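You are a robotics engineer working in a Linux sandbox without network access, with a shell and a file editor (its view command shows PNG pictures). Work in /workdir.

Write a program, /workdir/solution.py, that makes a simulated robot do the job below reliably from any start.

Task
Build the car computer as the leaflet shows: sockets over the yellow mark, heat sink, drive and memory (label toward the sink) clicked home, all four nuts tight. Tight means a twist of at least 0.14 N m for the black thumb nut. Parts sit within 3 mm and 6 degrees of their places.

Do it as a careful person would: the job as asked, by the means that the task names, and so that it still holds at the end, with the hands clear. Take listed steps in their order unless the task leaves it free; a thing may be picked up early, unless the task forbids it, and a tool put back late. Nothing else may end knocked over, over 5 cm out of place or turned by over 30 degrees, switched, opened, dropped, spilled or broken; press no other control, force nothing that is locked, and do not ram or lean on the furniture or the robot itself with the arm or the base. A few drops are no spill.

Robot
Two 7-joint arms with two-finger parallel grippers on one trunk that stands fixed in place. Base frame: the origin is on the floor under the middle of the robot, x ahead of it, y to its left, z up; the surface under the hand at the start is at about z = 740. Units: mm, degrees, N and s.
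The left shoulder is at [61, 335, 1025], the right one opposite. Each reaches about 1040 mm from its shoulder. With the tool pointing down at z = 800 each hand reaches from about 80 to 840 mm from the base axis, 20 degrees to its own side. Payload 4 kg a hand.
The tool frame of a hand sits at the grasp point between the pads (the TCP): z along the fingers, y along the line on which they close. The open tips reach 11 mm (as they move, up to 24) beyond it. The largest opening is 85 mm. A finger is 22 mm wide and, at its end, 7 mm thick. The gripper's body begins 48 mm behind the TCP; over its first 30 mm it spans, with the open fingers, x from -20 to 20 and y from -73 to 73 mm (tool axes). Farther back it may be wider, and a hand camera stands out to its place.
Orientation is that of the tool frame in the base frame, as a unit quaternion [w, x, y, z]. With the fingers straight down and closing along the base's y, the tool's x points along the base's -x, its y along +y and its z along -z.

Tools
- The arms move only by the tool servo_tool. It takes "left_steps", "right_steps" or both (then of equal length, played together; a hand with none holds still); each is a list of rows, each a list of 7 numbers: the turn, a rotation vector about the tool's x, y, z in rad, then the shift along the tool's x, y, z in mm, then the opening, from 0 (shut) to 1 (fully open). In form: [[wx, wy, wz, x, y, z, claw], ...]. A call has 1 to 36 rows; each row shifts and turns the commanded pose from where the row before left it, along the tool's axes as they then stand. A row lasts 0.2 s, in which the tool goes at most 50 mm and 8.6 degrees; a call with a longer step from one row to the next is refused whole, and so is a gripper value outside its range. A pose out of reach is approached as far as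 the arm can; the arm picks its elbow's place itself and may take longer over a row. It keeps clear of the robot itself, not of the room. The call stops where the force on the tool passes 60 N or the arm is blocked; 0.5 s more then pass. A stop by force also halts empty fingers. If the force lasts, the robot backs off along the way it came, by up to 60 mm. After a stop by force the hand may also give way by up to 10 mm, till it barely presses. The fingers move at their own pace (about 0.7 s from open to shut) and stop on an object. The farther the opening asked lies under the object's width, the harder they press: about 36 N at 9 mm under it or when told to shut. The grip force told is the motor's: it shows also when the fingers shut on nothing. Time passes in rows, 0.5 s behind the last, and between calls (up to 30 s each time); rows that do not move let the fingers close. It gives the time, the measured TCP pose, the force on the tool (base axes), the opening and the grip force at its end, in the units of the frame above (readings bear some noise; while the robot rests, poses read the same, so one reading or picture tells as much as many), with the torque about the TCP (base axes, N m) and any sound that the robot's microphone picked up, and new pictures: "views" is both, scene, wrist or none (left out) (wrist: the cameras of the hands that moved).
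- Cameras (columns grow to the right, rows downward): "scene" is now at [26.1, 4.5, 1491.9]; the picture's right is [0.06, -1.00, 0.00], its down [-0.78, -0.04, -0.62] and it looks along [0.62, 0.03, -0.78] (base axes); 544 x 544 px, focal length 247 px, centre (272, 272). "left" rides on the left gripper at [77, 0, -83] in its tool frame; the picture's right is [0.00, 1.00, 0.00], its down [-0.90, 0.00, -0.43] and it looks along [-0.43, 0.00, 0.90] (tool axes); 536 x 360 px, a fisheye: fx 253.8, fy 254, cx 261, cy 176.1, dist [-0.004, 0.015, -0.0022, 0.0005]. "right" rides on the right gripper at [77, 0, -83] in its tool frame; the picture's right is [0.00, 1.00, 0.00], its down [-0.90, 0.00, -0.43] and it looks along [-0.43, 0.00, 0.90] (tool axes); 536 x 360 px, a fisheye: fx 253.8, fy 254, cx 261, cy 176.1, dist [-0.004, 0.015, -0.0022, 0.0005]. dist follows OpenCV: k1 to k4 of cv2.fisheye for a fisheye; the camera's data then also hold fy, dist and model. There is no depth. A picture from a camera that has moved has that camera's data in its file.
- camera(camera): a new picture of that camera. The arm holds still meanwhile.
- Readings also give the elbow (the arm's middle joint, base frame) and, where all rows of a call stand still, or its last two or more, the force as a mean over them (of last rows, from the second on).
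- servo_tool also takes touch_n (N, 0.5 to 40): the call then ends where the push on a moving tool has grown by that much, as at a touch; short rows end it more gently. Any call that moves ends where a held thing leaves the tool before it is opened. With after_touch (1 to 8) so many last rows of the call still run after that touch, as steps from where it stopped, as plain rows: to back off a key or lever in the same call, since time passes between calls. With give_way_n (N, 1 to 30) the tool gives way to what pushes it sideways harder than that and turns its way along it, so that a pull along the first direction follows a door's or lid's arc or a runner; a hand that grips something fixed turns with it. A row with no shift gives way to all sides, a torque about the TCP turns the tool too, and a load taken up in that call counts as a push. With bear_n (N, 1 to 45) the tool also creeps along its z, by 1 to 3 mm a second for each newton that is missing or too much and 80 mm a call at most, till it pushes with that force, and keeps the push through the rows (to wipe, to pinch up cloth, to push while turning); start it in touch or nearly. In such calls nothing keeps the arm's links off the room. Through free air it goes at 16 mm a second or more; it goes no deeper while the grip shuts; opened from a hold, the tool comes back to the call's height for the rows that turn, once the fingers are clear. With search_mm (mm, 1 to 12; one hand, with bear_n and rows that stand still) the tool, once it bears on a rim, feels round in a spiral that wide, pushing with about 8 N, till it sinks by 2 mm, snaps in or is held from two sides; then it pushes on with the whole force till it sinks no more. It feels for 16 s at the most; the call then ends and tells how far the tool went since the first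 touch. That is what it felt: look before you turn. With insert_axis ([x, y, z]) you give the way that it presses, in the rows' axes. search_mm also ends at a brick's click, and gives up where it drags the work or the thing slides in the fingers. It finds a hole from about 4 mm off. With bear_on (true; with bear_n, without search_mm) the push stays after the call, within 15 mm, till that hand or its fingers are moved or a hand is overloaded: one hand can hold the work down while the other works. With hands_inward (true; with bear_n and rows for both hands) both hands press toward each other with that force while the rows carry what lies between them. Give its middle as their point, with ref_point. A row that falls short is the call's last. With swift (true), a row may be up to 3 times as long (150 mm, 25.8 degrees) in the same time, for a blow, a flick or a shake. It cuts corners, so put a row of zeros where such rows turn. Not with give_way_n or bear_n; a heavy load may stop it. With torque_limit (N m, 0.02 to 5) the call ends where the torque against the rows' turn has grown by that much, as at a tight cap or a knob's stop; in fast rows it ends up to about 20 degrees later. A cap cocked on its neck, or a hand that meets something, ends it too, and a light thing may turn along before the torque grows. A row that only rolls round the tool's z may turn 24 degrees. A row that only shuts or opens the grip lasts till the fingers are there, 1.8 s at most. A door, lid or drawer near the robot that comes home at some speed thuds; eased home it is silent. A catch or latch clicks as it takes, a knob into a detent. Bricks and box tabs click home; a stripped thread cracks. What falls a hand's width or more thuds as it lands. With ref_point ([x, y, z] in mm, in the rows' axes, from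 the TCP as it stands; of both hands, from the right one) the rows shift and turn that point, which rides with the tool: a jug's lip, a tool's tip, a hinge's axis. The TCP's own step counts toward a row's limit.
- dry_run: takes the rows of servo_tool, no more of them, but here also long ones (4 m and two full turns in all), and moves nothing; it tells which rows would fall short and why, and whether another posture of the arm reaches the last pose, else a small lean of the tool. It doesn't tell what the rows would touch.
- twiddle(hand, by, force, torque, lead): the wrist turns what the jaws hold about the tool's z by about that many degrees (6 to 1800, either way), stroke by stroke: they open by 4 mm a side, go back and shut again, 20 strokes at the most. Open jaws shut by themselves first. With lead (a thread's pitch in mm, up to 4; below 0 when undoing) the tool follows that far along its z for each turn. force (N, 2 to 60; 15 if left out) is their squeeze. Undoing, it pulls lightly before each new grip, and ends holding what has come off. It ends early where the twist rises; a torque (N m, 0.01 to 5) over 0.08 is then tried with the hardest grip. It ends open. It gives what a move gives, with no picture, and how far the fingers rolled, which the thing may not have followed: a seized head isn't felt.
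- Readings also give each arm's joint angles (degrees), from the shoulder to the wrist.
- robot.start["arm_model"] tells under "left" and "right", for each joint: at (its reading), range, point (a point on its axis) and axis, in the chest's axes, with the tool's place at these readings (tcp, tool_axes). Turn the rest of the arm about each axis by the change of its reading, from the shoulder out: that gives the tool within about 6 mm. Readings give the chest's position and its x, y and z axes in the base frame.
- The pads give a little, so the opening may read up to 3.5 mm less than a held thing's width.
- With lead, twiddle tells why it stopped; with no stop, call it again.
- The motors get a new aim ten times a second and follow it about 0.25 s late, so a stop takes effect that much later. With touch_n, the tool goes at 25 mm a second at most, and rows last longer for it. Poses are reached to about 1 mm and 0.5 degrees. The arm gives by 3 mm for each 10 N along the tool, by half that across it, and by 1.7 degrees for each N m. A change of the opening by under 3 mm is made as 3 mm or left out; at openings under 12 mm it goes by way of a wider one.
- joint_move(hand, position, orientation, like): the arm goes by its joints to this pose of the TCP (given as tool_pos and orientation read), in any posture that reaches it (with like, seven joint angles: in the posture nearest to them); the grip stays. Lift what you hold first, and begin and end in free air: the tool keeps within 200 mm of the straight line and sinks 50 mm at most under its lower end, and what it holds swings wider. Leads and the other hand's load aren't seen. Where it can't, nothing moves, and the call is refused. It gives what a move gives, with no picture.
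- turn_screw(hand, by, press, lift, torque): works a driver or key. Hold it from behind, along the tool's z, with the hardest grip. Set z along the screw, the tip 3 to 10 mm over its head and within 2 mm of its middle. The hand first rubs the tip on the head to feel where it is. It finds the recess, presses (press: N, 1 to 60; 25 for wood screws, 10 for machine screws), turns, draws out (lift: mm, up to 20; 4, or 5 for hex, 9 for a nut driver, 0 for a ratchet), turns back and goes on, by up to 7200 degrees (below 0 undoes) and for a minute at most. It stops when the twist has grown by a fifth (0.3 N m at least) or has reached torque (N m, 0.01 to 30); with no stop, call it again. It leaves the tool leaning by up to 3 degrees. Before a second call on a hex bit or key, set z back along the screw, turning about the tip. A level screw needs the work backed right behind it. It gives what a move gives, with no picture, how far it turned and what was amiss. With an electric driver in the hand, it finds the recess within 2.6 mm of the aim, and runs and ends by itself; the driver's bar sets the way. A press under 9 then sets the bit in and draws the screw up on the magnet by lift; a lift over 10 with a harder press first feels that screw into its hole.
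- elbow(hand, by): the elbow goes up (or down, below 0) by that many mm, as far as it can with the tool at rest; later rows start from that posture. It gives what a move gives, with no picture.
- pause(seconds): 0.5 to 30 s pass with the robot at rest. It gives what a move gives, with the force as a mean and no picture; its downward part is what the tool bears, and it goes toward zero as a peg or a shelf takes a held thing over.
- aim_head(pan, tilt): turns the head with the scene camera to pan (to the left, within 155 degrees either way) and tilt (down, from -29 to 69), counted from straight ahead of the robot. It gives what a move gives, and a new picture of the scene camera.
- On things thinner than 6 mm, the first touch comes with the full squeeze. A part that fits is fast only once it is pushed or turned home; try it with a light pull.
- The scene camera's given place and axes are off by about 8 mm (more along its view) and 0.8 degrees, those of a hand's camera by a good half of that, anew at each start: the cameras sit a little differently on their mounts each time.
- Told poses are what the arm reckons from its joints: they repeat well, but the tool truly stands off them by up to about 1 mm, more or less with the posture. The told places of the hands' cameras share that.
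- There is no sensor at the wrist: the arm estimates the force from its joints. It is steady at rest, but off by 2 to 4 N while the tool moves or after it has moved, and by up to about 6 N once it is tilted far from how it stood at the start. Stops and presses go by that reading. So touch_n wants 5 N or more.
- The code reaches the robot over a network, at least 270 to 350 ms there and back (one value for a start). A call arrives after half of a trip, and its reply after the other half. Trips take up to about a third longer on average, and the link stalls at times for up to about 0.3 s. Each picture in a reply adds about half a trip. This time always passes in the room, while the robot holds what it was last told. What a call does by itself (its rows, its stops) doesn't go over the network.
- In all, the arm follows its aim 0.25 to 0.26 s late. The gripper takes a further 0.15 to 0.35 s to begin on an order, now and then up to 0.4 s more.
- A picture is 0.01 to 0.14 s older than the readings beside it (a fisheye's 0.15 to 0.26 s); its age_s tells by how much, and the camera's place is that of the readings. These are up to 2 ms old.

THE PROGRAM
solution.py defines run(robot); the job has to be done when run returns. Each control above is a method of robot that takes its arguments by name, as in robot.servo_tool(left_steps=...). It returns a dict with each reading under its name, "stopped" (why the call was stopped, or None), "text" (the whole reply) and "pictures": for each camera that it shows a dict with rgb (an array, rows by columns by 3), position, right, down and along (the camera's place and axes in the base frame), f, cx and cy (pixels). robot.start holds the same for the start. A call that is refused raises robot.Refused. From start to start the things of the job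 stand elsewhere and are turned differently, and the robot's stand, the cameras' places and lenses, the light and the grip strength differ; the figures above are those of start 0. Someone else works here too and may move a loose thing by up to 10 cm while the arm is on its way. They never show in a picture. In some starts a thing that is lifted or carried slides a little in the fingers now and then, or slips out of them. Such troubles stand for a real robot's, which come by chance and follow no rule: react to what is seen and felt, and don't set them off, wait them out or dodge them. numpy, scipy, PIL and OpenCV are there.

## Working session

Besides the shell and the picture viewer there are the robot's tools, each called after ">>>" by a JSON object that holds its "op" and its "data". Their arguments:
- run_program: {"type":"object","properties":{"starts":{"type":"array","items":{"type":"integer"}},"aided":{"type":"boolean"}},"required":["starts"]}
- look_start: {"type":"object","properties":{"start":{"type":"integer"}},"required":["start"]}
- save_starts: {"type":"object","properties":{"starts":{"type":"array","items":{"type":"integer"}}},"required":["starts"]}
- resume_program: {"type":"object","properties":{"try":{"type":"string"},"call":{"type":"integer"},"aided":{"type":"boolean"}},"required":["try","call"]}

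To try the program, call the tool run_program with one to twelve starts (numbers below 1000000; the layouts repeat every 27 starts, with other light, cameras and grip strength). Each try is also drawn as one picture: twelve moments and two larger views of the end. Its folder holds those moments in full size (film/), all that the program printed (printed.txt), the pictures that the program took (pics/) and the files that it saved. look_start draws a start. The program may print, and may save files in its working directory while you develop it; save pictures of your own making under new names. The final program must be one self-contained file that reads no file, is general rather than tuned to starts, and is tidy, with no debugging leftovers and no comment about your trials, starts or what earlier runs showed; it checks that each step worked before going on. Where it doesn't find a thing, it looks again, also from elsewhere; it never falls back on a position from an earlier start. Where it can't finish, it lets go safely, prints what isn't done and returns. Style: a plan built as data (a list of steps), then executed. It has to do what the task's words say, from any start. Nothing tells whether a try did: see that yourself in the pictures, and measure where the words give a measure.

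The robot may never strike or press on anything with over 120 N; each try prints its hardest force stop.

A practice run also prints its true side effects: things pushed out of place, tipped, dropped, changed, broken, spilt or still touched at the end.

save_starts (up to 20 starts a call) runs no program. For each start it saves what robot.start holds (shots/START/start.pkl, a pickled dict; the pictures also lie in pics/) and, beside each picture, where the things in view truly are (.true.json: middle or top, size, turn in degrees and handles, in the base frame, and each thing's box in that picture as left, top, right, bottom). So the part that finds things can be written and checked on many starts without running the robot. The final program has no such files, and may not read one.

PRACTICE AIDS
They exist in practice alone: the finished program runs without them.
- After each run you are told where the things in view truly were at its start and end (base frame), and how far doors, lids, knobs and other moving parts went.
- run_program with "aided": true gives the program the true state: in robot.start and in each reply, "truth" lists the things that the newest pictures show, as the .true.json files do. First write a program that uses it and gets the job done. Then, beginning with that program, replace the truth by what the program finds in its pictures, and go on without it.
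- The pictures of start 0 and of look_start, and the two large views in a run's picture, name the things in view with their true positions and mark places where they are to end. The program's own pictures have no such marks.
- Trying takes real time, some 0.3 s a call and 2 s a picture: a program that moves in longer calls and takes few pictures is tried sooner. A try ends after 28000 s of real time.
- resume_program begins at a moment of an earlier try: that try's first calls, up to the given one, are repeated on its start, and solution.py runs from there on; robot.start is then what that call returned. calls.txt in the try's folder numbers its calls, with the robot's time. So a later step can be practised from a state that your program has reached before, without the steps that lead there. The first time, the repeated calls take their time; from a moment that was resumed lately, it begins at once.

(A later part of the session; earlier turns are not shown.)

```bash
cd /workdir && cat src/04_parts.py src/05_search.py
```

```text
# ---------------------------------------------------------------- the kit

TABLE = 740.0
FINGERS_DOWN = np.diag([-1.0, 1.0, -1.0])


def inside(solids, count, shell=0.0):
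    """Evenly scattered points in the solids or, with shell, in a layer that far round them."""
    corners = corners_of(solids)
    points = np.random.default_rng(1).uniform(corners.min(0) - 2 * shell, corners.max(0) + 2 * shell, (20000, 3))
    depth = np.min([solid.distance(points) for solid in solids], axis=0)
    return points[(depth > shell) & (depth < 2 * shell) if shell else depth <= 0][:count]


def turns(tilts, yaws=(0,), ways=(0, 90, 180, 270)):
    """Rotations by each yaw, then over by each tilt about the level axis at each heading."""
    return [spin(spin(UP, way)[:, 0], tilt) @ spin(UP, yaw)
            for tilt in tilts for way in (ways if tilt % 180 else (0,)) for yaw in yaws]


def spun(rotations, step, tilts=(0,), span=360):
    """The rotations, tipped to four sides by each tilt, then turned about the vertical in steps."""
    return [spin(UP, yaw) @ tip @ turn for turn in rotations for tip in turns(tilts) for yaw in range(0, span, step)]


def rolled(*tilts):
    return turns(tilts, ways=[0])


class Grasp:
    """A tool pose in a part's frame whose pads, closing across `width`, pinch the point `at`.

    The tips reach `bite` beyond that point or, where `floor` is given, down to that height.
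    `dip` is how much lower the hand is sent so that the tips surely touch the ground.
    """

    def __init__(self, at, width, yaw, pitch, floor=None, bite=None, aside=0.0, cost=0.0, dip=0.0):
        turn = spin(UP, yaw) @ FINGERS_DOWN @ spin((0, 1, 0), pitch)
        if floor is not None:
            bite = (at[2] - floor - 11 * abs(turn[2, 0])) / -turn[2, 2]
        self.pose = frame(at + turn @ (aside, 0, bite - tip_reach(width)), turn)
        self.pinch = frame(at, turn)
        self.width, self.cost, self.dip = width, cost, dip


def top_grasps(at, width, yaws, pitches, floors, asides=(0,)):
    """Grasps from above; the upright, central one down to the first floor is liked best."""
    return [Grasp(at, width, yaw, pitch, floor, None, aside, abs(pitch) + 2 * abs(floor - floors[0]) + abs(aside))
            for yaw in yaws for pitch in sorted({*pitches, *np.negative(pitches)})
            for floor in floors for aside in asides]


def tipping_grasps(at, width, pitches, bites, yaws=(90,)):
    """Slanting grasps across a part's x, for turning it over."""
    return [Grasp(at, width, yaw, sign * pitch, bite=bite, aside=aside, cost=4 * (bites[0] - bite) + abs(aside))
            for yaw in yaws for pitch in pitches for sign in (1, -1) for bite in bites for aside in (0, 3, -3)]


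def edge_grasps(thickness, width, height, dip):
    """Grasps across y for a part that lies on its face: one corner of each pad reaches down to the ground."""
    return [Grasp((sign * facing * (0.4 - thickness / 2), 0, height), width, 90 - 90 * facing, sign * pitch,
                  bite=0, aside=11 * -sign, cost=5, dip=dip)
            for facing in (1, -1) for sign in (1, -1) for pitch in (28, 36, 45, 54, 62, 89)]


# Where a part goes: the kind of thing it goes on, its pose there, and how far above that it starts to go in.
Seat = namedtuple("Seat", "on pose entry")


class Kind(Body):
    """A sort of thing: its shape, where it shows which colour, how it may rest and be grasped.

    patches: (solid, colour, weight) with the main colour first. twins: the moves that leave it the same.
    rests: the rotations it usually has; tumbles: further ones after a fall; sides: those it may be laid down in.
    tipping: further grasps, only for putting it down again. holder: the only seat in which it stands upright.
    lookalikes: the moves that leave it nearly the same; telltales: (solid, colour) of spots that tell these apart.
    """

    def __init__(self, name, solids, patches, rests, tumbles=(), sides=(), grasps=(), tipping=(),
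                 twins=(np.eye(4),), count=1, holder=None, lookalikes=(), telltales=()):
        super().__init__(solids)
        self.name, self.count, self.twins, self.holder = name, count, np.array(twins), holder
        self.grasps, self.tipping, self.sides = grasps, tipping, sides
        self.lookalikes, self.telltales = lookalikes, [(inside([solid], 30), colour) for solid, colour in telltales]
        main = patches[0][0].corners()
        self.middle = main.mean(0)
        self.size = np.linalg.norm(main - self.middle, axis=1).max()
        self.marks = patches[1:]
        self.patches = [(inside([solid], 48), colour, weight) for solid, colour, weight in patches]
        self.shell = inside([patches[0][0]], 2000, 3 + self.size / 60)
        self.feet = np.r_[corners_of(solids[:2]), self.patches[0][0]]
        self.rests = [self.resting(turn, np.array([0, 0, -holder.entry if holder else 0])) for turn in rests]
        self.tumbles = [self.resting(turn, np.zeros(3)) for turn in tumbles]

    def resting(self, turn, spot):
        """The pose with this rotation whose middle is over the spot and whose lowest point is at its height."""
        return frame(spot - np.r_[(turn @ self.middle)[:2], (self.points @ turn[2]).min()], turn)

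    def grounded(self, pose):
        """The pose set square on the table, on the work board or in the holder, if it nearly is so."""
        steepest = pose[:3, np.abs(pose[2, :3]).argmax()]
        turn = swing(steepest * steepest[2], UP) @ pose[:3, :3]
        for height in (12 + self.holder.pose[2, 3],) if self.holder and tilt_of(pose) < 5 else (0, 12):
            square = self.resting(turn, np.r_[apply(pose, self.middle)[:2], TABLE + height])
            if np.less(gap(square, pose), (3.5, 2.2)).all():
                return square
        return pose


def spins(step):
    return [flat(0, 0, 0, yaw) for yaw in range(0, 360, step)]


def flips(height, axes):
    """No move, then half turns about some of the axes x, y and z, taken through a point at this height."""
    halves = [np.eye(3), *(spin(np.eye(3)["xyz".index(axis)], 180) for axis in axes)]
    return [frame(height * UP, turn) @ frame(-height * UP) for turn in halves]


# Plates and board: origin amid the holes on the top face, sockets and yellow mark toward -x.
STUDS = [(44.0, 54.0), (44.0, -54.0), (-44.0, 54.0), (-44.0, -54.0)]
ALL_ROUND, UPRIGHT, ON_FACES = range(0, 360, 10), rolled(0), turns([90], ways=[90, 270])
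ON_SIDES = turns([90], (0, 180), [0])

WORK = Kind("work board",
            [Box((-140, -300, -12), (140, 300, -0.1)), Box((-140, -300, 0), (140, 300, 0), "any"),
             Box((-50, 205, 0), (-30, 285, 6)), Box((-110, 225, 0), (-90, 265, 7.3)),
             Box((16, 160, 0), (111, 240, 10)), Box((16, -240, 0), (111, -160, 10)),
             *[Rod(-35, -125 - 45 * k, 2, 0, 12, "brass") for k in range(4)]],
            [(Box((-140, -300, -2), (140, 300, 2)), "grey", 1)],
            turns([0], range(-30, 31, 2)))
BASE = Kind("base plate",
            [Box((-68, -80, -6), (68, 80, 0), "dark"), Box((-67, -14.5, 0), (-55.6, 36, 0), "brass"),
             *[Rod(x, y, 4.8, 0, 10) for x, y in STUDS], *[Rod(x, y, 4.8, 10, 10, "brass") for x, y in STUDS],
             *[Rod(x, y, 2.1, 10, 68, "any") for x, y in STUDS]],
            [(Box((-68, -80, -2), (68, 80, 2)), "slate", 1), (Box((-66, -13, -1), (-57, 35, 1)), "brass", 0.5)],
            turns([0, 7], ALL_ROUND),
            grasps=[grasp for x, y in STUDS for yaw in (90, -90)
                    for grasp in top_grasps((x, y, 34), 4, [heading((x, y)) + yaw], [0, 15], [16, 24])])
BOARD = Kind("main board",
             [Box((-54, -64, -1.6), (54, 64, 0)), Box((-54.1, -64.1, 0), (54.1, 64.1, 0), "green"),
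              *[Rod(x, y, 2.9, 0, 0, "not green") for x, y in STUDS],
              Box((-23, -7, 0), (23, 39, 6), "dark"), Box((36, -37, 0), (44, 37, 7.5), "light"),
              Box((-4.9, -43.9, 0), (4.9, -22.1, 9), "red"), Box((-54.7, -6, 0), (-36.3, 28, 16.3), "any")],
             [(Box((-54, -64, -2), (54, 64, 2)), "green", 1.2), (Box((-4, -43, 2), (4, -23, 8)), "red", 0.4)],
             spun(UPRIGHT, 10), spun(UPRIGHT, 10, [8, 20, 35]),
             grasps=top_grasps((0, 16, 4), 46, [0, 180], [0, 6, 12, 18], [1.3]))
PLATE = Kind("top plate",
             [Box((-57.6, -70, -3), (57.6, 70, 0), "any"), Box((-23.9, -23.9, 0), (23.9, 23.9, 13), "dark"),
              *[Rod(x, y, 2.4, 0, 0, "dark") for x, y in STUDS]],
             [(Box((-24, -24, 0), (24, 24, 13)), "dark", 1.2)],
             spun(UPRIGHT, 10, span=180), spun(UPRIGHT, 10, [8, 20, 35], 180),
             grasps=top_grasps((0, 0, 8), 49, [0, 90, 180, 270], [0, 8, 16, 24], [2]), twins=spins(180))

# Small parts: origin amid the lower end. Card and drive are thin along x, the card's label toward -x.
SINK = Kind("heat sink",
            [Box((-19.9, -19.9, 0), (19.9, 19.9, 26), "dark blue")],
            [(Box((-20, -20, 0), (20, 20, 26)), "blue", 1)],
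            turns([0, 17, 33], range(0, 90, 15)), spun(rolled(90), 15, [0, 17], 180), ON_SIDES,
            top_grasps((0, 0, 18), 40, [90, 270], [0, 12], [8, 13]),
            [*tipping_grasps((0, 0, 17), 40, [15, 30, 45, 60], [7, 3]),
             *tipping_grasps((0, 0, 9), 40, [120, 135, 150], [7, 3])], spins(90),
            lookalikes=flips(13, "x"), telltales=[(Box((-14, -14, 0), (14, 14, 0.1)), "smooth blue")])
CARD = Kind("memory card",
            [Box((-0.5, -33.7, 5.2), (0.5, 33.7, 30), "dark blue"), Box((-0.5, -33.7, 0), (0.5, 33.7, 5.2), "any"),
             *[Box((-1.6, y - 6, 8.7), (1.6, y + 6, 25.7), "not blue") for y in (-24, -8, 8, 24)],
             Box((-1.9, -23, 10.6), (-1.62, 23, 24), "light")],
            [(Box((-1.5, -34, 6), (1.5, 34, 30)), "card", 1.5)],
            spun(UPRIGHT, 10), spun(ON_FACES, 10, [0, 17]), ON_FACES,
            top_grasps((0, 0, 23), 3, [90, 270], [0, 12], [18]), edge_grasps(3.2, 67.6, 22, 1.5),
            holder=Seat(WORK, frame((-40, 245, 1)), 5),
            lookalikes=flips(17.6, "xyz"), telltales=[(Box((-0.5, -32, 1.5), (0.5, 32, 3.5)), "gilt")])
DRIVE = Kind("flash drive",
             [Box((-3.8, -12.2, 7), (3.8, 12.2, 35), "red"), Box((-2.2, -6, 0), (2.2, 6, 7), "any"),
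              *[Box((x, -10, 14.2), (x + 0.28, 10, 30.2), "light") for x in (-4.1, 3.82)]],
             [(Box((-4, -12, 7), (4, 12, 35)), "red", 1.3)],
             turns([0], range(-90, 90, 10)), spun(ON_FACES[:1], 12, [0, 20]) + spun(rolled(90), 12),
             ON_FACES + ON_SIDES, top_grasps((0, 0, 27), 8, [90, 270], [0, 12], [19]),
             edge_grasps(7.6, 24.4, 22, 0) + tipping_grasps((0, 0, 26), 8, [30, 45, 60, 90], [4, 0], (90, 270)),
             holder=Seat(WORK, frame((-100, 245, 1)), 6.3), lookalikes=flips(21, "x"))
SPACER = Kind("spacer",
              [Rod(0, 0, 5.9, 0, 45, "brass"), Rod(0, 0, 2.6, 45, 45, "dark")],
              [(Rod(0, 0, 5, 0, 45), "brass", 1)],
              UPRIGHT + spun(rolled(90), 12, span=180) + spun(rolled(72), 30), spun(rolled(80, 55), 20), ON_SIDES,
              top_grasps((0, 0, 36), 12, [90], [0, 15], [27, 33], [0, 4, -4]),
              tipping_grasps((0, 0, 35), 12, [30, 45, 60, 75, 90], [4, 2, 1, 0, -1]),
              [twin @ flip for twin in spins(15) for flip in flips(22.5, "x")], 4)
NUT = Kind("thumb nut",
           [Rod(0, 0, 10.8, 4.5, 15, "dark"), Rod(0, 0, 5.9, 0, 4.5, "brass"), Rod(0, 0, 2.6, 15, 15, "dark")],
           [(Rod(0, 0, 10.5, 4.5, 15), "knob", 1), (Rod(0, 0, 5.5, 0, 4), "brass", 0.2)],
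           rolled(0, 180) + spun(rolled(90), 30) + spun(rolled(40, 140), 45), spun(rolled(20, 65, 115, 160), 45),
           ON_SIDES, top_grasps((0, 0, 10), 22, [90], [0], [4, 7], [0, 4, -4]),
           [*tipping_grasps((0, 0, 10), 22, range(15, 91, 15), [6, 4, 3, 2, 1]),
            *tipping_grasps((0, 0, 6.5), 22, range(105, 180, 15), [6, 4, 3, 2, 1])], spins(10), 4)


# ---------------------------------------------------------------- finding things

def ramp(values, none, full):
    return np.clip((values - none) / (full - none), 0, 1)


def filled(values, largest=np.inf):
    """A colour's patches filled out to their hulls, so that a label or collar counts to the thing that bears it."""
    hulls = np.zeros_like(values)
    for contour in cv2.findContours((values > 0.5).astype(np.uint8), cv2.RETR_EXTERNAL, cv2.CHAIN_APPROX_SIMPLE)[0]:
        if max(cv2.boundingRect(contour)[2:]) < largest:
            cv2.fillConvexPoly(hulls, cv2.convexHull(contour), 1.0)
    return hulls


def closed(values, width):
    """A colour's map with the gaps up to this width filled in."""
    return cv2.morphologyEx(values, cv2.MORPH_CLOSE, cv2.getStructuringElement(cv2.MORPH_ELLIPSE, (width, width)))


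def colour_maps(shot):
    """How surely each pixel has each colour."""
    logs = np.log(shot.image + 4) - shot.camera.grey.astype(np.float32)
    level, red, blue = logs[..., 1], logs[..., 0] - logs[..., 1], logs[..., 2] - logs[..., 1]
    plain = ramp(blue, -0.33, -0.2) * ramp(red, -0.3, -0.18) * ramp(red, 0.4, 0.28)
    neutral = ramp(np.maximum(np.abs(red), np.abs(blue)), 0.2, 0.1)
    bluish, dark = ramp(blue - red, 0.1, 0.45) * ramp(blue, -0.05, 0.15), ramp(level, -0.4, -0.95) * plain
    brass, reddish = ramp(blue, -0.5, -0.8) * ramp(red, -0.1, 0.05), ramp(red, 0.5, 0.8) * ramp(blue, -0.7, -0.45)
    shade = np.log(shot.image[..., 2] + 12)
    knob = np.maximum(ramp(level, -0.3, -0.6) * plain, ramp(level, -1.1, -1.5))
    roughness = cv2.GaussianBlur(np.abs(shade - cv2.GaussianBlur(shade, (0, 0), 2)), (0, 0), 2.5)
    return {
        "brass": brass,
        "gilt": np.maximum(brass, ramp(level, 0.25, 0.4)),
        "green": ramp(red, -0.08, -0.25) * ramp(blue, 0.1, -0.05),
        "blue": np.maximum(bluish, 0.6 * ramp(level, -1.5, -2) * plain),
        "smooth blue": bluish * ramp(roughness, 0.06, 0.025),
        "red": np.maximum(reddish, filled(reddish)),
        "dark": dark,
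        "knob": np.max([dark, filled(knob, 55), filled(brass, 24) * closed(knob, 21)], 0),
        "card": np.max([bluish, filled(bluish), 0.6 * dark], 0),
        "slate": ramp(level, -0.25, -0.5) * neutral,
        "grey": ramp(level, -0.7, -0.4) * neutral,
    }


def open_view(shot):
    """Which pixels show the room rather than the gripper or the lens's rim."""
    height, width = shot.image.shape[:2]
    pixels = np.stack(np.meshgrid(np.arange(2, width, 4), np.arange(2, height, 4)), -1).reshape(-1, 2)
    seen = shot.sees(shot.pose[:3, 3] + 200 * shot.rays(pixels), margin=3).reshape(height // 4, -1)
    return cv2.resize(seen.astype(np.float32), (width, height), interpolation=cv2.INTER_NEAREST)


class Votes:
    """For a grid of points over the table, the share of the shots that see each colour there.

    `floor` holds, for each column of the grid, the top of what is known to lie there.
    """

    STEP, RISE = 2.5, 4.0

    def __init__(self, shots, low, high, top):
        self.shots, self.low = shots, np.array([*low, TABLE + 0.5])
        self.steps = np.array([self.STEP, self.STEP, self.RISE])
        self.shape = tuple(np.ceil((np.array([*high, top]) - self.low) / self.steps).astype(int))
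        self.floor = np.full(self.shape[:2], TABLE, np.float32)
        views, self.colours = np.zeros(self.shape, np.float32), {}
        for shot in shots:
            first, last = (np.clip(self.cell(shot.pose[:3, 3] + r)[:2], 0, self.shape[:2]) for r in (-330, 330))
            if (last <= first).any():
                continue
            window = np.s_[first[0]:last[0], first[1]:last[1]]
            ground = self.place(np.stack(np.mgrid[(*window, slice(1))], -1))[:, :, 0]
            pixels = np.stack([shot.project(ground + level * self.RISE * UP).astype(np.float32)
                               for level in range(self.shape[2])], 2).reshape(len(ground), -1, 2)
            usable = open_view(shot)

            def gather(values):
                return cv2.remap(values * usable, pixels, None, cv2.INTER_LINEAR).reshape(*ground.shape[:2], -1)

            views[window] += gather(1)
            for colour, values in colour_maps(shot).items():
                self.colours.setdefault(colour, np.zeros(self.shape, np.float32))[window] += gather(values)
        if not self.colours:
            raise Trouble("the cameras could not get a view of the place")
        for values in self.colours.values():
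            values /= np.maximum(views, 1.5)

    def cell(self, points):
        return np.round((points - self.low) / self.steps).astype(int)

    def place(self, cells):
        return self.low + cells * self.steps

    def at(self, colour, points):
        cells = np.clip(self.cell(points), 0, np.array(self.shape) - 1)
        return self.colours[colour][cells[..., 0], cells[..., 1], cells[..., 2]]

    def explain(self, thing):
        """Builds a known thing into the floor and takes out the votes that it accounts for."""
        for solid in thing.kind.solids:
            corners = apply(thing.pose, solid.corners())
            outline = cv2.convexHull(self.cell(corners)[:, 1::-1].astype(np.int32))
            top = np.sort(corners[:, 2])[len(corners) // 2]
            self.floor = np.maximum(self.floor, cv2.fillConvexPoly(np.zeros_like(self.floor), outline, top))
        if thing.kind is WORK:
            return
        corners = thing.points
        first, last = np.clip(self.cell(np.array([corners.min(0) - 12, corners.max(0) + 15])), 0, self.shape)
        window = tuple(slice(a, b) for a, b in zip(first, last))
        points = apply(inverse(thing.pose), self.place(np.stack(np.mgrid[window], -1)))
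        shape, points = points.shape[:3], points.reshape(-1, 3)
        outside = (thing.kind.distance(points) > 2.5).reshape(shape)
        for values in self.colours.values():
            values[window] *= outside
        for solid, colour, _ in thing.kind.marks:
            self.colours[colour][window] *= (solid.distance(points) > 10).reshape(shape)

    def template(self, kind, rest):
        """The (points, colour, weight) whose votes add up to the score of a pose."""
        patches = [(apply(rest, points), colour, weight) for points, colour, weight in kind.patches]
        body, shell = patches[0][0][:, 2], apply(rest, kind.shell)
        shell = shell[(shell[:, 2] > body.min()) & (shell[:, 2] < body.max())][:64]
        return [*patches, (shell, patches[0][1], -1)]

    def score(self, kind, pose):
        return sum(weight * self.at(colour, points).mean() for points, colour, weight in self.template(kind, pose))

    def search(self, kind, rests, least, allowed=None):
        """Yields, best first, the places where the kind's colours show, each as poses sorted by their score."""
        stride, pad, levels = 1 + int(kind.size / 70), int(max(kind.size, 100) / self.STEP) + 10, self.shape[2]
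        above = np.minimum((self.floor[..., None] - TABLE) / self.RISE + np.arange(5), levels - 1).astype(int)
        density = np.take_along_axis(self.colours[kind.patches[0][1]], above, 2).max(2)
        cells = stride * np.argwhere(cv2.blur(density, (int(kind.size / 3),) * 2)[::stride, ::stride] > 0.25)
        if allowed:
            cells = cells[allowed(self.low[:2] + self.STEP * cells)]
        if not len(cells):
            return
        floor = np.pad(cv2.erode(self.floor, np.ones((5, 5))), pad, constant_values=TABLE)
        padded = {colour: np.pad(self.colours[colour], ((pad, pad), (pad, pad), (0, 0)))
                  for _, colour, _ in kind.patches}
        origins = (cells + pad) @ (floor.shape[1], 1)

        def columns(points):
            return origins + (np.round(points[:, :2] / self.STEP).astype(int) @ (floor.shape[1], 1))[:, None]

        scores, heights = np.zeros((2, len(rests), len(cells)), np.float32)
        for score, height, rest in zip(scores, heights, rests):
            feet = apply(rest, kind.feet).astype(np.float32)
            height += (floor.take(columns(feet)) - feet[:, 2:]).max(0) + feet[:, 2].min()
            for points, colour, weight in self.template(kind, rest):
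                level = np.clip((height + (points[:, 2:] - self.low[2])) / self.RISE + 0.5, 0, levels - 1)
                score += weight * padded[colour].take(columns(points) * levels + level.astype(int)).mean(0)
        places = self.low[:2] + self.STEP * cells
        while scores.max() > least:
            away = np.linalg.norm(places - places[scores.max(0).argmax()], axis=1)
            near = np.flatnonzero(away < 8 + kind.size / 10)
            best = near[scores[:, near].argmax(1)]
            order = np.argsort(-scores[np.arange(len(best)), best])
            yield [shifted(rests[k], np.r_[places[best[k]], heights[k, best[k]]]) for k in order]
            scores[:, away < 0.8 * kind.size + 5] = 0


class Thing:
    def __init__(self, kind, pose, match=0.0):
        self.kind, self.pose, self.match, self.fitted = kind, pose, match, False

    @property
    def middle(self):
        return apply(self.pose, self.kind.middle)

    @property
    def points(self):
        return apply(self.pose, self.kind.points)

    def distance(self, points):
        return self.kind.distance(apply(inverse(self.pose), points))

    def covers(self, point):
        """Whether the point is over or under the thing."""
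        return (np.abs(apply(inverse(self.pose), point))[:2] < self.kind.bounds.high[:2]).all()

    def doubles(self, other):
        """Whether it lies so much in or on the other that both must be one and the same."""
        return math.dist(self.middle[:2], other.middle[:2]) < 11.5 or other.distance(self.points).min() < -3.5

    def lose(self):
        """Notes that it has fallen: it is to be looked for round the place under it."""
        self.pose, self.match = self.kind.resting(np.eye(3), np.r_[self.middle[:2], TABLE]), 0.0


def covers_of(things):
    return [(thing.kind.solids, thing.pose) for thing in things]


def best_shots(shots, point, count):
    seeing = [shot for shot in shots if shot.sees(np.array([point]))[0]]
    return sorted(seeing, key=lambda shot: np.linalg.norm(shot.pose[:3, 3] - point))[:count]


def lies_flat(pose):
    return np.abs(pose[2, :3]).max() > 0.9993


def resting_slack(pose):
    """How far a thing may be off a resting pose: little in height and tilt where it lies flat."""
    return (3, 3, 0.3, 0.3, 0.3, 8) if lies_flat(pose) else (3, 3, 3, 7, 7, 8)


def plausible(kind, pose, others):
    """Whether a thing at this pose neither floats nor lies inside another."""
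    body, points = apply(pose, kind.patches[0][0]), apply(pose, kind.points)
    if any((other.distance(body) < -0.5).mean() > 0.2 for other in others):
        return False
    return points[:, 2].min() < TABLE + 4 or any(other.distance(points).min() < 4 for other in others)


def evidence(thing, shots, covers):
    """How well the thing's telltale spots show their colour: from -1 to 1, and 0 where they are hidden."""
    total = 0.0
    for shot, (points, colour) in itertools.product(shots, thing.kind.telltales):
        points = apply(thing.pose, points)
        shown = sample(colour_maps(shot)[colour], shot.project(points)[None])[0]
        total += np.mean((2 * shown - 1) * shot.sees(points, covers + covers_of([thing]), -0.5)) / len(shots)
    return total


def recognise(kind, guesses, votes, others, lookalikes):
    """Of the guessed poses and their lookalikes, the one whose outline and colours match best; or None."""
    middle = apply(guesses[0], kind.middle)
    shots = best_shots(votes.shots, middle, 3 if kind.size < 45 else 5)
    others = [other for other in others if other.distance(np.array([middle]))[0] < kind.size + 30]
    classes = [list(itertools.islice((guess for guess in guesses if lies_flat(guess) == level
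                                      and (kind is BASE or plausible(kind, guess, others))), 7))
               for level in (True, False)]
    if not shots or not any(classes):
        return None

    def judged(pose, share):
        points = apply(pose, kind.points)
        sunk = max([TABLE - points[:, 2].min(), *(-other.distance(points).min() for other in others)])
        doubt = 0.05 * np.clip(sunk - 2, 0, 4) + 0.06 * (not lies_flat(pose))
        return Thing(kind, pose, share + 0.5 * votes.score(kind, pose) - doubt)

    covers = covers_of(others)
    trials = [(Thing(kind, guess), resting_slack(guess)) for guess in classes[0] + classes[1]]
    for reaches, keep in (((6, 4, 2) if kind.size < 100 else (14, 10, 6, 4, 2), 4), ((3, 2, 1.5), 1)):
        trials = [(judged(*fit(kind.solids, thing.pose, shots, slack, reaches, covers)), slack)
                  for thing, slack in trials]
        trials = sorted(trials, key=lambda trial: -trial[0].match)[:keep]
    best, slack = trials[0]
    if kind.size > 45 or best.match < 0.5:
        return best
    best = max(best, judged(*fit_widely(kind.solids, best.pose, shots, slack, covers, good=0.85)),
               key=lambda thing: thing.match)
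    rivals = [judged(*fit(kind.solids, best.pose @ flip, shots, slack, (4, 2.5, 1.5, 1.5), covers))
              for flip in lookalikes if not kind.holder or tilt_of(best.pose @ flip) < 135]
    shots = best_shots(votes.shots, middle, 5)
    return max(rivals, key=lambda thing: thing.match + 0.5 * evidence(thing, shots, covers), default=best)
```

```bash
cd /workdir && cat src/06_arm.py src/07_bench.py
```

```text
# ---------------------------------------------------------------- arms

ROOF = TABLE + 108  # a hand or load above this height clears all that is on the bench
STIFFNESS = 1.5  # N/mm
ELBOW_RADIUS = 78
USUAL_POSTURE = (0, 10, 0, 100, 0, 70, 0)  # elbow up, all the rolling joints amid their ranges
HAND_BALLS = np.array([(0, 0, -309, 68), (70, 0, -94, 72), (0, 0, -45, 85)])  # round wrist, camera and fingers


def tool_pose(at, yaw, lean=(0, 0, 0)):
    """Fingers down, turned by yaw (0: camera toward the robot), then leant by a rotation vector."""
    return frame(at, rotation(lean) @ spin(UP, yaw) @ FINGERS_DOWN)


def backed(tool, distance):
    return shifted(tool, -distance * tool[:3, 2])


def view_pose(target, distance, yaw, pitch, roll):
    """A tool pose from which the camera sees the target just above the fingers."""
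    tool = tool_pose((0, 0, 0), yaw) @ frame(turn=spin((1, 0, 0), roll) @ spin((0, 1, 0), pitch))
    return shifted(tool, target - apply(tool @ CAMERA_IN_TOOL, distance * unit((0, -0.14, 1))))


class Walls:
    """Planes that the arms keep off, each given by a point and the direction away from it."""

    def __init__(self, points, normals):
        self.normals = unit(normals)
        self.offsets = (self.normals * points).sum(1)

    def clearance(self, points):
        return (points @ self.normals.T - self.offsets).min(-1)


class Linkage:
    """An arm's joints. The robot turns them as little as it can, so its postures can be foreseen."""

    def __init__(self, model, chest):
        self.points, self.axes = np.add(model["point"], chest), np.array(model["axis"])
        self.at, self.limits = np.array(model["at"]), np.array(model["range"])[:, 1]
        self.tool = frame(np.add(model["tcp"], chest), np.transpose(model["tool_axes"]))

    def chain(self, angles):
        """The joints' places, the tool's pose and how each joint moves it (in radians and 300 mm)."""
        moved, points, axes = np.eye(4), [], []
        for point, axis, change in zip(self.points, self.axes, angles - self.at):
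            points.append(apply(moved, point))
            axes.append(moved[:3, :3] @ axis)
            turn = spin(axis, change)
            moved = moved @ frame(point - turn @ point, turn)
        tool = moved @ self.tool
        return np.array(points), tool, np.c_[np.cross(axes, tool[:3, 3] - points) / 300, axes].T

    def toward(self, angles, goal):
        for share in (0.5, 1, 1):
            _, tool, slopes = self.chain(angles)
            miss = np.r_[np.degrees(goal[:3, 3] - tool[:3, 3]) / 300, rotation_vector(goal[:3, :3] @ tool[:3, :3].T)]
            angles = angles + share * slopes.T @ np.linalg.solve(slopes @ slopes.T + 1e-4 * np.eye(6), miss)
        return angles

    def swings(self, angles):
        """Runs of postures, each a small step from the last, that swing the elbow while the tool stays put."""
        _, tool, slopes = self.chain(angles)
        free, runs = np.linalg.svd(slopes)[2][-1], [[]]
        for way in (free, -free):
            run, posture = [], angles
            for _ in range(9):
                posture = self.toward(posture + 28 * way, tool)
                if (np.abs(posture) > self.limits - 2)[::2].any() or (np.abs(posture) > self.limits).any():
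                    break
                run = [*run, posture]
                runs.append(run)
                onward = np.linalg.svd(self.chain(posture)[2])[2][-1]
                way = onward * np.sign(onward @ way)
        return runs


class Arm:
    def __init__(self, robot, name, readings):
        self.robot, self.name, self.readings = robot, name, readings
        self.linkage = Linkage(robot.start["arm_model"][name], robot.start["chest position"])
        joints = self.linkage.points
        self.shoulder, self.hand = joints[1], math.dist(self.linkage.tool[:3, 3], joints[5])
        self.upper, self.fore = math.dist(joints[1], joints[3]), math.dist(joints[3], joints[5])
        self.side = 1 if name == "left" else -1
        outward = np.array([[0, self.side, 0]])
        self.walls = Walls(self.shoulder + 180 * outward, -outward)  # assumed until the bench has been seen
        self.rest = tool_pose((430, 360 * self.side, 1000), 180)
        self.shunned = []  # tool poses that have led to trouble
        self.camera, self.bias = Camera(), np.zeros(3)
        self.claw, self.clicked = 85.0, False
        self.load, self.width = None, 0.0
        self.held = self.gripped = np.eye(4)  # the load's pose in the tool's frame: as last seen, and as taken
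        self.aim = self.pose  # the pose last commanded, from which the next rows count

    def read(self, key):
        return np.array(self.readings[f"{self.name}_{key}"], float)

    @property
    def opening(self):
        return float(self.read("grip_width"))

    @property
    def pose(self):
        w, x, y, z = self.read("orientation")
        return frame(self.read("tool_pos") + self.bias, Rotation.from_quat([x, y, z, w]).as_matrix())

    @property
    def slid(self):
        """How far the load seems to have slid toward the finger tips; one picture may be wrong about that."""
        return max(self.held[2, 3] - self.gripped[2, 3], 0)

    def call(self, control, **arguments):
        try:
            reply = getattr(self.robot, control)(**arguments)
        except self.robot.Refused as refusal:
            raise Blocked(f"the robot refused a move: {refusal}") from None
        self.readings.update(reply)
        stopped = reply.get("stopped") or ""
        if control != "camera" and ("now the measured one" in stopped or control != "servo_tool"):
            self.aim = self.pose
        self.clicked |= any(line.startswith("heard") and ("snap" in line or "click" in line)
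                            for line in reply["text"].splitlines())
        if self.load:
            self.load.pose = self.pose @ self.held
            if self.opening < 0.6 * self.width or "left the tool" in stopped:
                thing, self.load = self.load, None
                thing.lose()
                raise Trouble(f"the {thing.kind.name} slipped out of the fingers")
        return reply

    # ---- what is within reach

    def wrist(self, tools):
        """Where the wrist is, seen from the shoulder, for one tool pose or an array of them."""
        return tools[..., :3, 3] - self.hand * tools[..., :3, 2] - self.shoulder

    def spare(self, tools):
        return self.upper + self.fore - np.linalg.norm(self.wrist(tools), axis=-1)

    def bearing(self, tools):
        wrist = self.wrist(tools)
        return np.degrees(np.arctan2(wrist[..., 1], wrist[..., 0]))

    def wrist_angles(self, tools):
        """With the elbow up: how far the forearm is turned, the wrist bent and the hand rolled."""
        wrist, bearing = self.wrist(tools), np.radians(self.bearing(tools))
        span = np.linalg.norm(wrist, axis=-1)
        dip = np.arccos(wrist[..., 2] / span) + np.arccos(
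            np.clip((span ** 2 + self.fore ** 2 - self.upper ** 2) / (2 * span * self.fore), -1, 1))
        along, under = (np.einsum("i...,...ij->j...", [np.sin(a) * np.cos(bearing), np.sin(a) * np.sin(bearing),
                                                       np.cos(a)], tools[..., :3, :3]) for a in (dip, dip + np.pi / 2))
        off = np.hypot(*along[:2]) + 1e-9
        return np.degrees([np.arccos(np.clip(under[2] / off, -1, 1)), np.arctan2(off, along[2]),
                           np.arctan2(along[1], along[0])])

    def yaw(self, tool, roll=None):
        """The tool's yaw, counted on past a full turn so that it goes with the hand's roll."""
        near = self.bearing(tool) + 180 + (self.wrist_angles(tool)[2] if roll is None else roll)
        return near + wrap(heading((tool[1, 1] - tool[0, 0], -tool[1, 0] - tool[0, 1])) - near)

    def at_ease(self, tool):
        """Whether the joints keep off their stops and the wrist off standing straight, where it would spin round."""
        turn, bend, roll = np.abs(self.wrist_angles(tool))
        span = np.linalg.norm(self.wrist(tool))
        return self.spare(tool) > 20 and span > 300 and turn < 110 and bend > 22 and roll < 160

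    def off_walls(self, tools):
        return np.all([self.walls.clearance(tools[..., :3, :] @ (*ball[:3], 1)) > ball[3] for ball in HAND_BALLS], 0)

    def strain(self, tools):
        """How awkward each tool pose is with the elbow up; infinite where it is out of reach."""
        wrist, spare = self.wrist(tools), np.minimum(self.spare(tools), self.spare(tools + frame(40 * UP) - np.eye(4)))
        span, (turn, bend, roll) = np.linalg.norm(wrist, axis=-1), np.abs(self.wrist_angles(tools))
        lean = np.degrees(np.arccos(np.clip(-tools[..., 2, 2], -1, 1)))
        cost = 0.03 * roll + 0.3 * lean + 0.4 * sum(np.maximum(0, excess) for excess in (
            45 - spare, roll - 110, bend - 95, 35 - bend, turn - 90, 380 - span))
        for pose in self.shunned:
            cost = cost + 25 * (np.abs(tools - pose)[..., :3, :] < (0.35, 0.35, 0.35, 45)).all((-1, -2))
        on_side = self.side * (self.shoulder + wrist)[..., 1] > -170
        possible = np.all([spare > 6, span > 300, turn < 130, bend < 110, roll < 155, lean < 66, on_side], 0)
        return np.where(possible & self.off_walls(tools) & self.off_walls(tools @ frame(-50 * UP)), cost, np.inf)

    def within_reach(self, tool, spare=5):
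        """The pose, drawn toward the shoulder as far as it has to be."""
        for _ in range(150):
            if self.spare(tool) >= spare:
                return tool
            tool = shifted(tool, -2 * unit(self.wrist(tool) * (1, 1, 0)))
        raise Blocked(f"a place lies far out of the {self.name} arm's reach")

    def lowest(self, tool):
        """The height of the lowest point of the hand and its load."""
        points = hand_body(round(self.claw)).points
        if self.load:
            points = np.r_[points, apply(self.held, self.load.kind.points)]
        return apply(tool, points)[:, 2].min()

    # ---- minding the elbow

    def elbow_room(self, angles):
        return self.walls.clearance(self.linkage.chain(angles)[0][3]) - ELBOW_RADIUS

    def foresee(self, angles, path):
        """Along a path: the room between elbow and walls, and how uneasy the posture is (above 1: too much).

        A joint driven against its stop pushes the elbow aside, which takes from the room.
        """
        rooms, uneases = [], []
        for pose in path:
            angles = self.linkage.toward(angles, self.within_reach(pose, 12))
            elbow, wrist = self.linkage.chain(angles)[0][[3, 5]] - self.shoulder
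            across = unit(np.cross(UP, wrist))
            swivel = math.degrees(math.atan2(abs(elbow @ across), elbow @ np.cross(unit(wrist), across)))
            room, overrun = self.elbow_room(angles), (abs(angles) - self.linkage.limits).max()
            rooms.append(room - 10 * max(overrun, 0))
            uneases.append(max(swivel / 45, 1.5 - room / 40, 1.7 - angles[5] / 25, 1.1 + overrun / 40))
        return np.array(rooms), np.array(uneases)

    def take_posture(self, angles, tool):
        x, y, z, w = Rotation.from_matrix(tool[:3, :3]).as_quat().tolist()
        self.call("joint_move", hand=self.name, like=np.array(angles, float).tolist(),
                  position=(tool[:3, 3] - self.bias).tolist(), orientation=[w, x, y, z])

    def untwist(self):
        """Where the shoulder or the wrist stands turned over, goes by the joints to rest in the usual posture."""
        angles = self.read("joint angles")
        if abs(angles[0]) > 80 or angles[5] < 0:
            self.take_posture(USUAL_POSTURE, self.rest)

    def swing_elbow(self, path):
        """Takes up, with the tool at rest, the posture from which the path is easiest."""
        angles = self.read("joint angles")

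        def cost(run):
            excess = np.maximum(self.foresee([angles, *run][-1], path)[1] - 0.7, 0)
            return np.average(excess ** 2, weights=0.9 ** np.arange(len(path))) + 0.002 * len(run)

        tool, least = self.pose, min(self.elbow_room(angles), 25)
        runs = [run for run in self.linkage.swings(angles) if all(self.elbow_room(step) >= least for step in run)]
        for posture in min(runs, key=cost):
            self.take_posture(posture, tool)

    def fly(self, *goals, speed):
        """Moves by way of high goals, halting up there to swing the elbow aside where that is needed."""
        path, done = [self.aim, *self.path(goals, speed, 8)], 0
        high = [k for k, pose in enumerate(path) if self.lowest(pose) > ROOF - 5]
        for halt in [*high[:-1:5], *high[-1:], len(path) - 1]:
            rooms, uneases = self.foresee(self.read("joint angles"), path[done:])
            if uneases.max() <= 1:
                halt = len(path) - 1
            if rooms[:halt + 1 - done].min() < min(rooms[0], 5):
                raise Blocked(f"the {self.name} elbow would meet a wall")
            if halt > done:
                self.glide(path[done + 1:halt + 1])
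            done = halt
            if done == len(path) - 1:
                return
            self.swing_elbow(path[done:])

    # ---- moving

    def path(self, goals, speed, turn):
        """Poses along straight runs through the goals, turning the way round which keeps off the wrist's stop."""
        path, last, yaw0 = [], self.aim, self.yaw(self.aim, -self.side * self.read("joint angles")[6])
        for goal in goals:
            yaw1 = yaw0 + wrap(self.yaw(goal) - yaw0) if gap(last, goal)[1] < 10 else self.yaw(goal)
            lean0, lean1 = (rotation_vector(swing(-UP, pose[:3, 2])) for pose in (last, goal))
            leans = [lean0, lean1]
            if min(np.linalg.norm([lean0, lean1, lean1 - lean0], axis=1)) > 25:  # else the wrist might flip over
                leans.insert(1, np.zeros(3))
            start, way = last[:3, 3], goal[:3, 3] - last[:3, 3]
            angle = abs(yaw1 - yaw0) + (len(leans) - 1) * np.linalg.norm(np.diff(leans, axis=0), axis=1).max()
            count = max(1, math.ceil(max(np.linalg.norm(way) / speed, angle / turn)))
            for share in np.arange(1, count + 1) / count:
                lean = [np.interp(share, np.linspace(0, 1, len(leans)), part) for part in np.transpose(leans)]
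                path.append(tool_pose(start + share * way, yaw0 + share * (yaw1 - yaw0), lean))
            last, yaw0 = path[-1], yaw1
            if np.linalg.norm(way) > 20:
                path.append(last)
        return path

    def play(self, path, **options):
        """Sends the tool through the poses, one to a row, and tells why it was stopped, if it was."""
        for first in range(0, len(path), 36):
            rows = []
            for pose in path[first:first + 36]:
                step, self.aim = inverse(self.aim) @ pose, pose
                rows.append(np.r_[np.radians(rotation_vector(step[:3, :3])), step[:3, 3], self.claw / 85].tolist())
            stopped = self.call("servo_tool", **{f"{self.name}_steps": rows}, views="none", **options)["stopped"]
            if stopped:
                return stopped
        return None

    def glide(self, path):
        """Follows a path through free air; where the tool ends up corrects what is known of its aim."""
        stopped = self.play(path)
        distance, angle = gap(self.aim, self.pose)
        offset = inverse(self.aim) @ self.pose
        share = 1.0 if stopped or distance > 1.8 or angle > 1.2 else 0.3
        self.aim = nudged(self.aim, share * np.r_[offset[:3, 3], rotation_vector(offset[:3, :3])])
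        if stopped:
            raise Blocked(f"the {self.name} arm was {stopped}")

    def move(self, *goals, speed, turn=8.0):
        self.glide(self.path(goals, speed, turn))

    def settle(self, goal):
        """Moves to a nearby pose, and again if it is missed."""
        for _ in range(3):
            self.move(goal, speed=15)
            if gap(goal, self.pose)[0] < 0.9:
                return
        if gap(goal, self.pose)[0] > 3:
            raise Blocked(f"the {self.name} arm fell short")

    def feel(self, goal, speed, force=9):
        """Goes toward the goal till it is there or something holds it up; tells how far it is left short."""
        way = unit(goal[:3, 3] - self.aim[:3, 3])
        left = np.inf
        for _ in range(6):
            stopped = self.play(self.path([goal], speed, 3), touch_n=force)
            left, before = (goal[:3, 3] - self.pose[:3, 3]) @ way, left
            if stopped:
                self.aim = shifted(goal, -left * way)
            if not stopped or before - left < 1 or left < 1:
                break
        return left

    def press(self, force, **options):
        """Bears straight down with this force, which leaves the aim below the tool by what the arm gives."""
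        self.play([self.aim] * 5, bear_n=force, insert_axis=(-self.pose[2, :3]).tolist(), **options)
        over = self.pose if options else self.aim
        self.aim = raised(over, self.pose[2, 3] - over[2, 3] - max(self.read("ft_force")[2], 0) / STIFFNESS)

    def grip(self, opening):
        self.claw = float(min(opening, 85))
        self.play([self.aim])
        return self.opening

    def look(self):
        shot = Shot(self.call("camera", camera=self.name)["pictures"][self.name], self.camera, self.opening)
        drift = shot.tool[:3, 3] - self.pose[:3, 3]
        self.bias, self.aim = self.bias + drift, shifted(self.aim, drift)
        if self.load:
            self.load.pose = shot.tool @ self.held
        return shot


# ---------------------------------------------------------------- the bench

KINDS = (BASE, BOARD, SINK, PLATE, DRIVE, CARD, SPACER, NUT)
SURVEY_AREA = ((230, -560), (900, 500))


class Bench:
    """What is known to be on the table."""

    def __init__(self):
        self.things, self.cloth = [], np.zeros((0, 3))
        self.upset = set()  # kinds that have given trouble, and may lie anyhow

    def loose(self, kind):
        return [thing for thing in self.things if thing.kind is kind and not thing.fitted]

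    def the(self, kind):
        for thing in self.things:
            if thing.kind is kind:
                return thing
        raise Trouble(f"the {kind.name} is not to be seen")

    def others(self, *things):
        return [thing for thing in self.things if thing not in things]

    def place(self, seat):
        return levelled(self.the(seat.on).pose @ seat.pose)

    def update(self, thing, pose):
        """Notes a measured pose; a fitted thing keeps its height and takes the whole assembly along."""
        pose = flat(*pose[:2, 3], thing.pose[2, 3], heading(pose[:3, 0])) if thing.fitted else thing.kind.grounded(pose)
        change = pose @ inverse(thing.pose)
        for other in self.things:
            if other is thing or (thing.fitted and other.fitted):
                other.pose = change @ other.pose

    def count_in(self, kind, seat):
        """Notes that a part has become one with the assembly."""
        part = Thing(kind, self.the(seat.on).pose @ seat.pose, 1.0)
        part.fitted = True
        same = [thing for thing in self.loose(kind)
                if kind.count == 1 or math.dist(thing.middle[:2], part.middle[:2]) < 10]
        self.things = [*self.others(*same), part]

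    def walls(self):
        """The wall to the right of the work board, and the leaflet that leans behind it."""
        work = self.the(WORK).pose
        return Walls(apply(work, [(0, -540, 0), (180, 0, -12)]), [work[:3, 1], work[:3, :3] @ (-0.91, 0, 0.42)])

    def within_field(self, places):
        """Which places lie on the table, short of the wall and of the leaflet behind the work board."""
        if not self.loose(WORK):
            return np.ones(len(places), bool)
        x, y, _ = apply(inverse(self.the(WORK).pose), np.c_[places, np.zeros(len(places))]).T
        return (x > -400) & (x < 160) & (y > -500)

    def votes(self, shots, low, high):
        return Votes(shots, low, high, 48 + max([TABLE + 12, *(t.middle[2] for t in self.things if t.fitted)]))

    def find(self, kind, votes, others, least, earlier=()):
        """The things of one kind that the votes and pictures show, besides the others; earlier finds are hints."""
        wanted = kind.count - sum(thing.fitted or kind.count == 1 for thing in others if thing.kind is kind)
        rests, lookalikes = (kind.rests + kind.tumbles, kind.lookalikes) if kind in self.upset else (kind.rests, ())
        places = list(itertools.islice(votes.search(kind, rests, 0.3, self.within_field),
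                                       wanted + 4 * (kind.size < 45)))
        for thing in filter(lambda thing: thing.match, earlier):
            if not lies_flat(thing.pose):
                places.append([thing.pose])
            elif kind.size < 45 and all(gap(place[0], thing.pose)[0] > kind.size for place in places):
                ground = np.r_[thing.middle[:2], thing.points[:, 2].min()]
                places.append([kind.resting(turn @ thing.pose[:3, :3], ground) for turn in rolled(0, 180)])
        if kind.holder:
            places.append(self.place(kind.holder) @ spins(180))
        found = [recognise(kind, guesses, votes, others, lookalikes) for guesses in places if wanted]
        kept, alike = [], [other for other in others if other.kind is kind]
        for thing in sorted(filter(None, found), key=lambda thing: -thing.match):
            if thing.match > least and len(kept) < wanted and not any(map(thing.doubles, kept + alike)):
                kept.append(thing)
        for thing in kept:
            if kind is WORK:
                thing.pose = flat(*thing.pose[:2, 3], TABLE + 12, heading(thing.pose[:3, 0]))
            votes.explain(thing)
        return kept

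    def take_stock(self, shots, kinds=KINDS, known=(), least=0.55):
        """Forgets the loose things, but for the known ones, and finds them afresh in pictures of the whole table."""
        votes = self.votes(shots, *SURVEY_AREA)
        work = self.find(WORK, votes, [], 0.1) or self.loose(WORK)
        self.things = work + [thing for thing in self.things if thing.fitted or thing in known]
        for thing in self.things:
            votes.explain(thing)
        for kind in kinds:
            self.things += self.find(kind, votes, self.things, least)
        places = votes.place(np.argwhere(votes.colours["green"][::2, ::2, :15:2] > 0.6) * 2)
        self.cloth = places[np.abs(places[:, 1] - self.the(WORK).pose[1, 3]) > 320]

    def refresh(self, shots, centre, radius, sought):
        """Looks over close pictures for the sought kind and the small parts; gives the sought things it saw."""
        votes, seen = self.votes(shots, centre[:2] - radius - sought.size, centre[:2] + radius + sought.size), []
        kinds = [kind for kind in KINDS if kind is sought or kind in (SINK, SPACER, NUT)]
        doubted = [thing for kind in kinds for thing in self.loose(kind)
                   if np.abs(thing.middle - centre)[:2].max() < radius + sought.size]
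        for thing in self.others(*doubted):
            votes.explain(thing)
        for kind in kinds:
            old = [thing for thing in self.loose(kind) if thing in doubted or kind.count == 1]
            found = self.find(kind, votes, self.others(*old, *doubted), 0.8, old)
            for thing in old:
                replaced = any(kind.count == 1 or math.dist(thing.middle, new.middle) < 12 for new in found)
                if replaced or (kind is sought and math.dist(thing.middle, centre) < 12):
                    self.things.remove(thing)
            self.things += found
            seen += found if kind is sought else []
        return seen

    def find_again(self, shots):
        """Finds the assembly by its topmost plate after it has been shifted; tells whether it did."""
        top = max((thing for thing in self.things if thing.fitted and thing.kind in (BASE, BOARD, PLATE)),
                  key=lambda thing: thing.pose[2, 3])
        votes = self.votes(shots, top.middle[:2] - 220, top.middle[:2] + 220)
        votes.floor[:] = top.points[:, 2].min()
        covers = [thing for thing in self.things if thing.fitted and thing is not top]
        for guess in next(votes.search(top.kind, list(filter(lies_flat, top.kind.rests)), 0.1), [])[:12]:
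            guess = min(guess @ top.kind.twins, key=lambda pose: gap(pose, top.pose)[1])
            moved = [(thing.kind.solids, guess @ inverse(top.pose) @ thing.pose) for thing in covers]
            pose, share = fit(top.kind.solids, guess, shots, (4, 4, 1, 0.3, 0.3, 8), (12, 8, 5, 3, 2, 1.5), moved)
            if share > 0.5:
                self.update(top, pose)
                return True
        return False

    def height_in(self, kind, seat, shots):
        """How far above this seat the pictures show such a part, square over it; None if they show none."""
        place = self.place(seat)
        middle = apply(place, kind.middle)
        covers = covers_of(thing for thing in self.things if thing.fitted)
        pose, share = max((fit(kind.solids, raised(place, height), shots, (0.4, 0.4, 1, 0.7, 0.7, 0.7),
                               (3, 2, 1.5), covers) for height in (0, 3.5)), key=lambda trial: trial[1])
        votes = Votes(shots, middle[:2] - kind.size - 15, middle[:2] + kind.size + 15, middle[2] + 40)
        match, offset = share + 0.5 * votes.score(kind, pose), apply(pose, kind.middle) - middle
        return offset[2] if match > 0.7 and np.hypot(*offset[:2]) < 2.8 and gap(pose, place)[1] < 5.5 else None

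    def room(self, body, pose, things, most):
        """How far a body at this pose keeps off the table, the cloth and the things, up to `most`."""
        points, back = apply(pose, body.points), inverse(pose)
        reach = Box(points.min(0), points.max(0))
        room = body.nearest(apply(back, self.cloth), min(most, reach.low[2] - TABLE))
        for thing in things:
            if room > 0 and reach.distance(thing.middle[None])[0] < thing.kind.size + 90:
                room = body.apart(thing.kind, back @ thing.pose, room)
        return room

    def level_spots(self, margin):
        """A grid of points that have level ground for this far (along x and y) round them."""
        work = self.the(WORK)
        grid = np.mgrid[-340:100:10, -300:301:10].reshape(2, -1).T
        beyond = (np.abs(grid) - (140, 300)) / margin
        on_board, on_table = (beyond < -0.75).all(1), beyond[:, 0] > 1.1
        spots = apply(work.pose, np.c_[grid, np.zeros(len(grid))])
        spots[:, 2] = np.where(on_board, TABLE + 12, TABLE)
        return spots[on_board | on_table]

    def free_spots(self, thing, count, spacing, margin):
        """Places, the roomiest first, where a thing has at least this margin round it."""
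        spots = self.level_spots(thing.kind.size + 15)
        work = self.the(WORK)
        probes = apply(inverse(work.pose), spots + 5 * UP)
        room = np.min([other.distance(spots + 5 * UP) for other in self.others(thing, work)]
                      + [solid.distance(probes) for solid in work.kind.solids[2:]], axis=0) - thing.kind.size
        merit = np.minimum(room, 50) - 0.04 * np.linalg.norm(spots - thing.middle, axis=1)
        merit = np.where(room > margin, merit - 0.06 * np.abs(spots[:, :2] - (480, 0)).sum(1), -np.inf)
        chosen = []
        while len(chosen) < count and merit.max() > -np.inf:
            chosen.append(spots[merit.argmax()])
            merit[np.linalg.norm(spots - chosen[-1], axis=1) < spacing] = -np.inf
        return chosen
```

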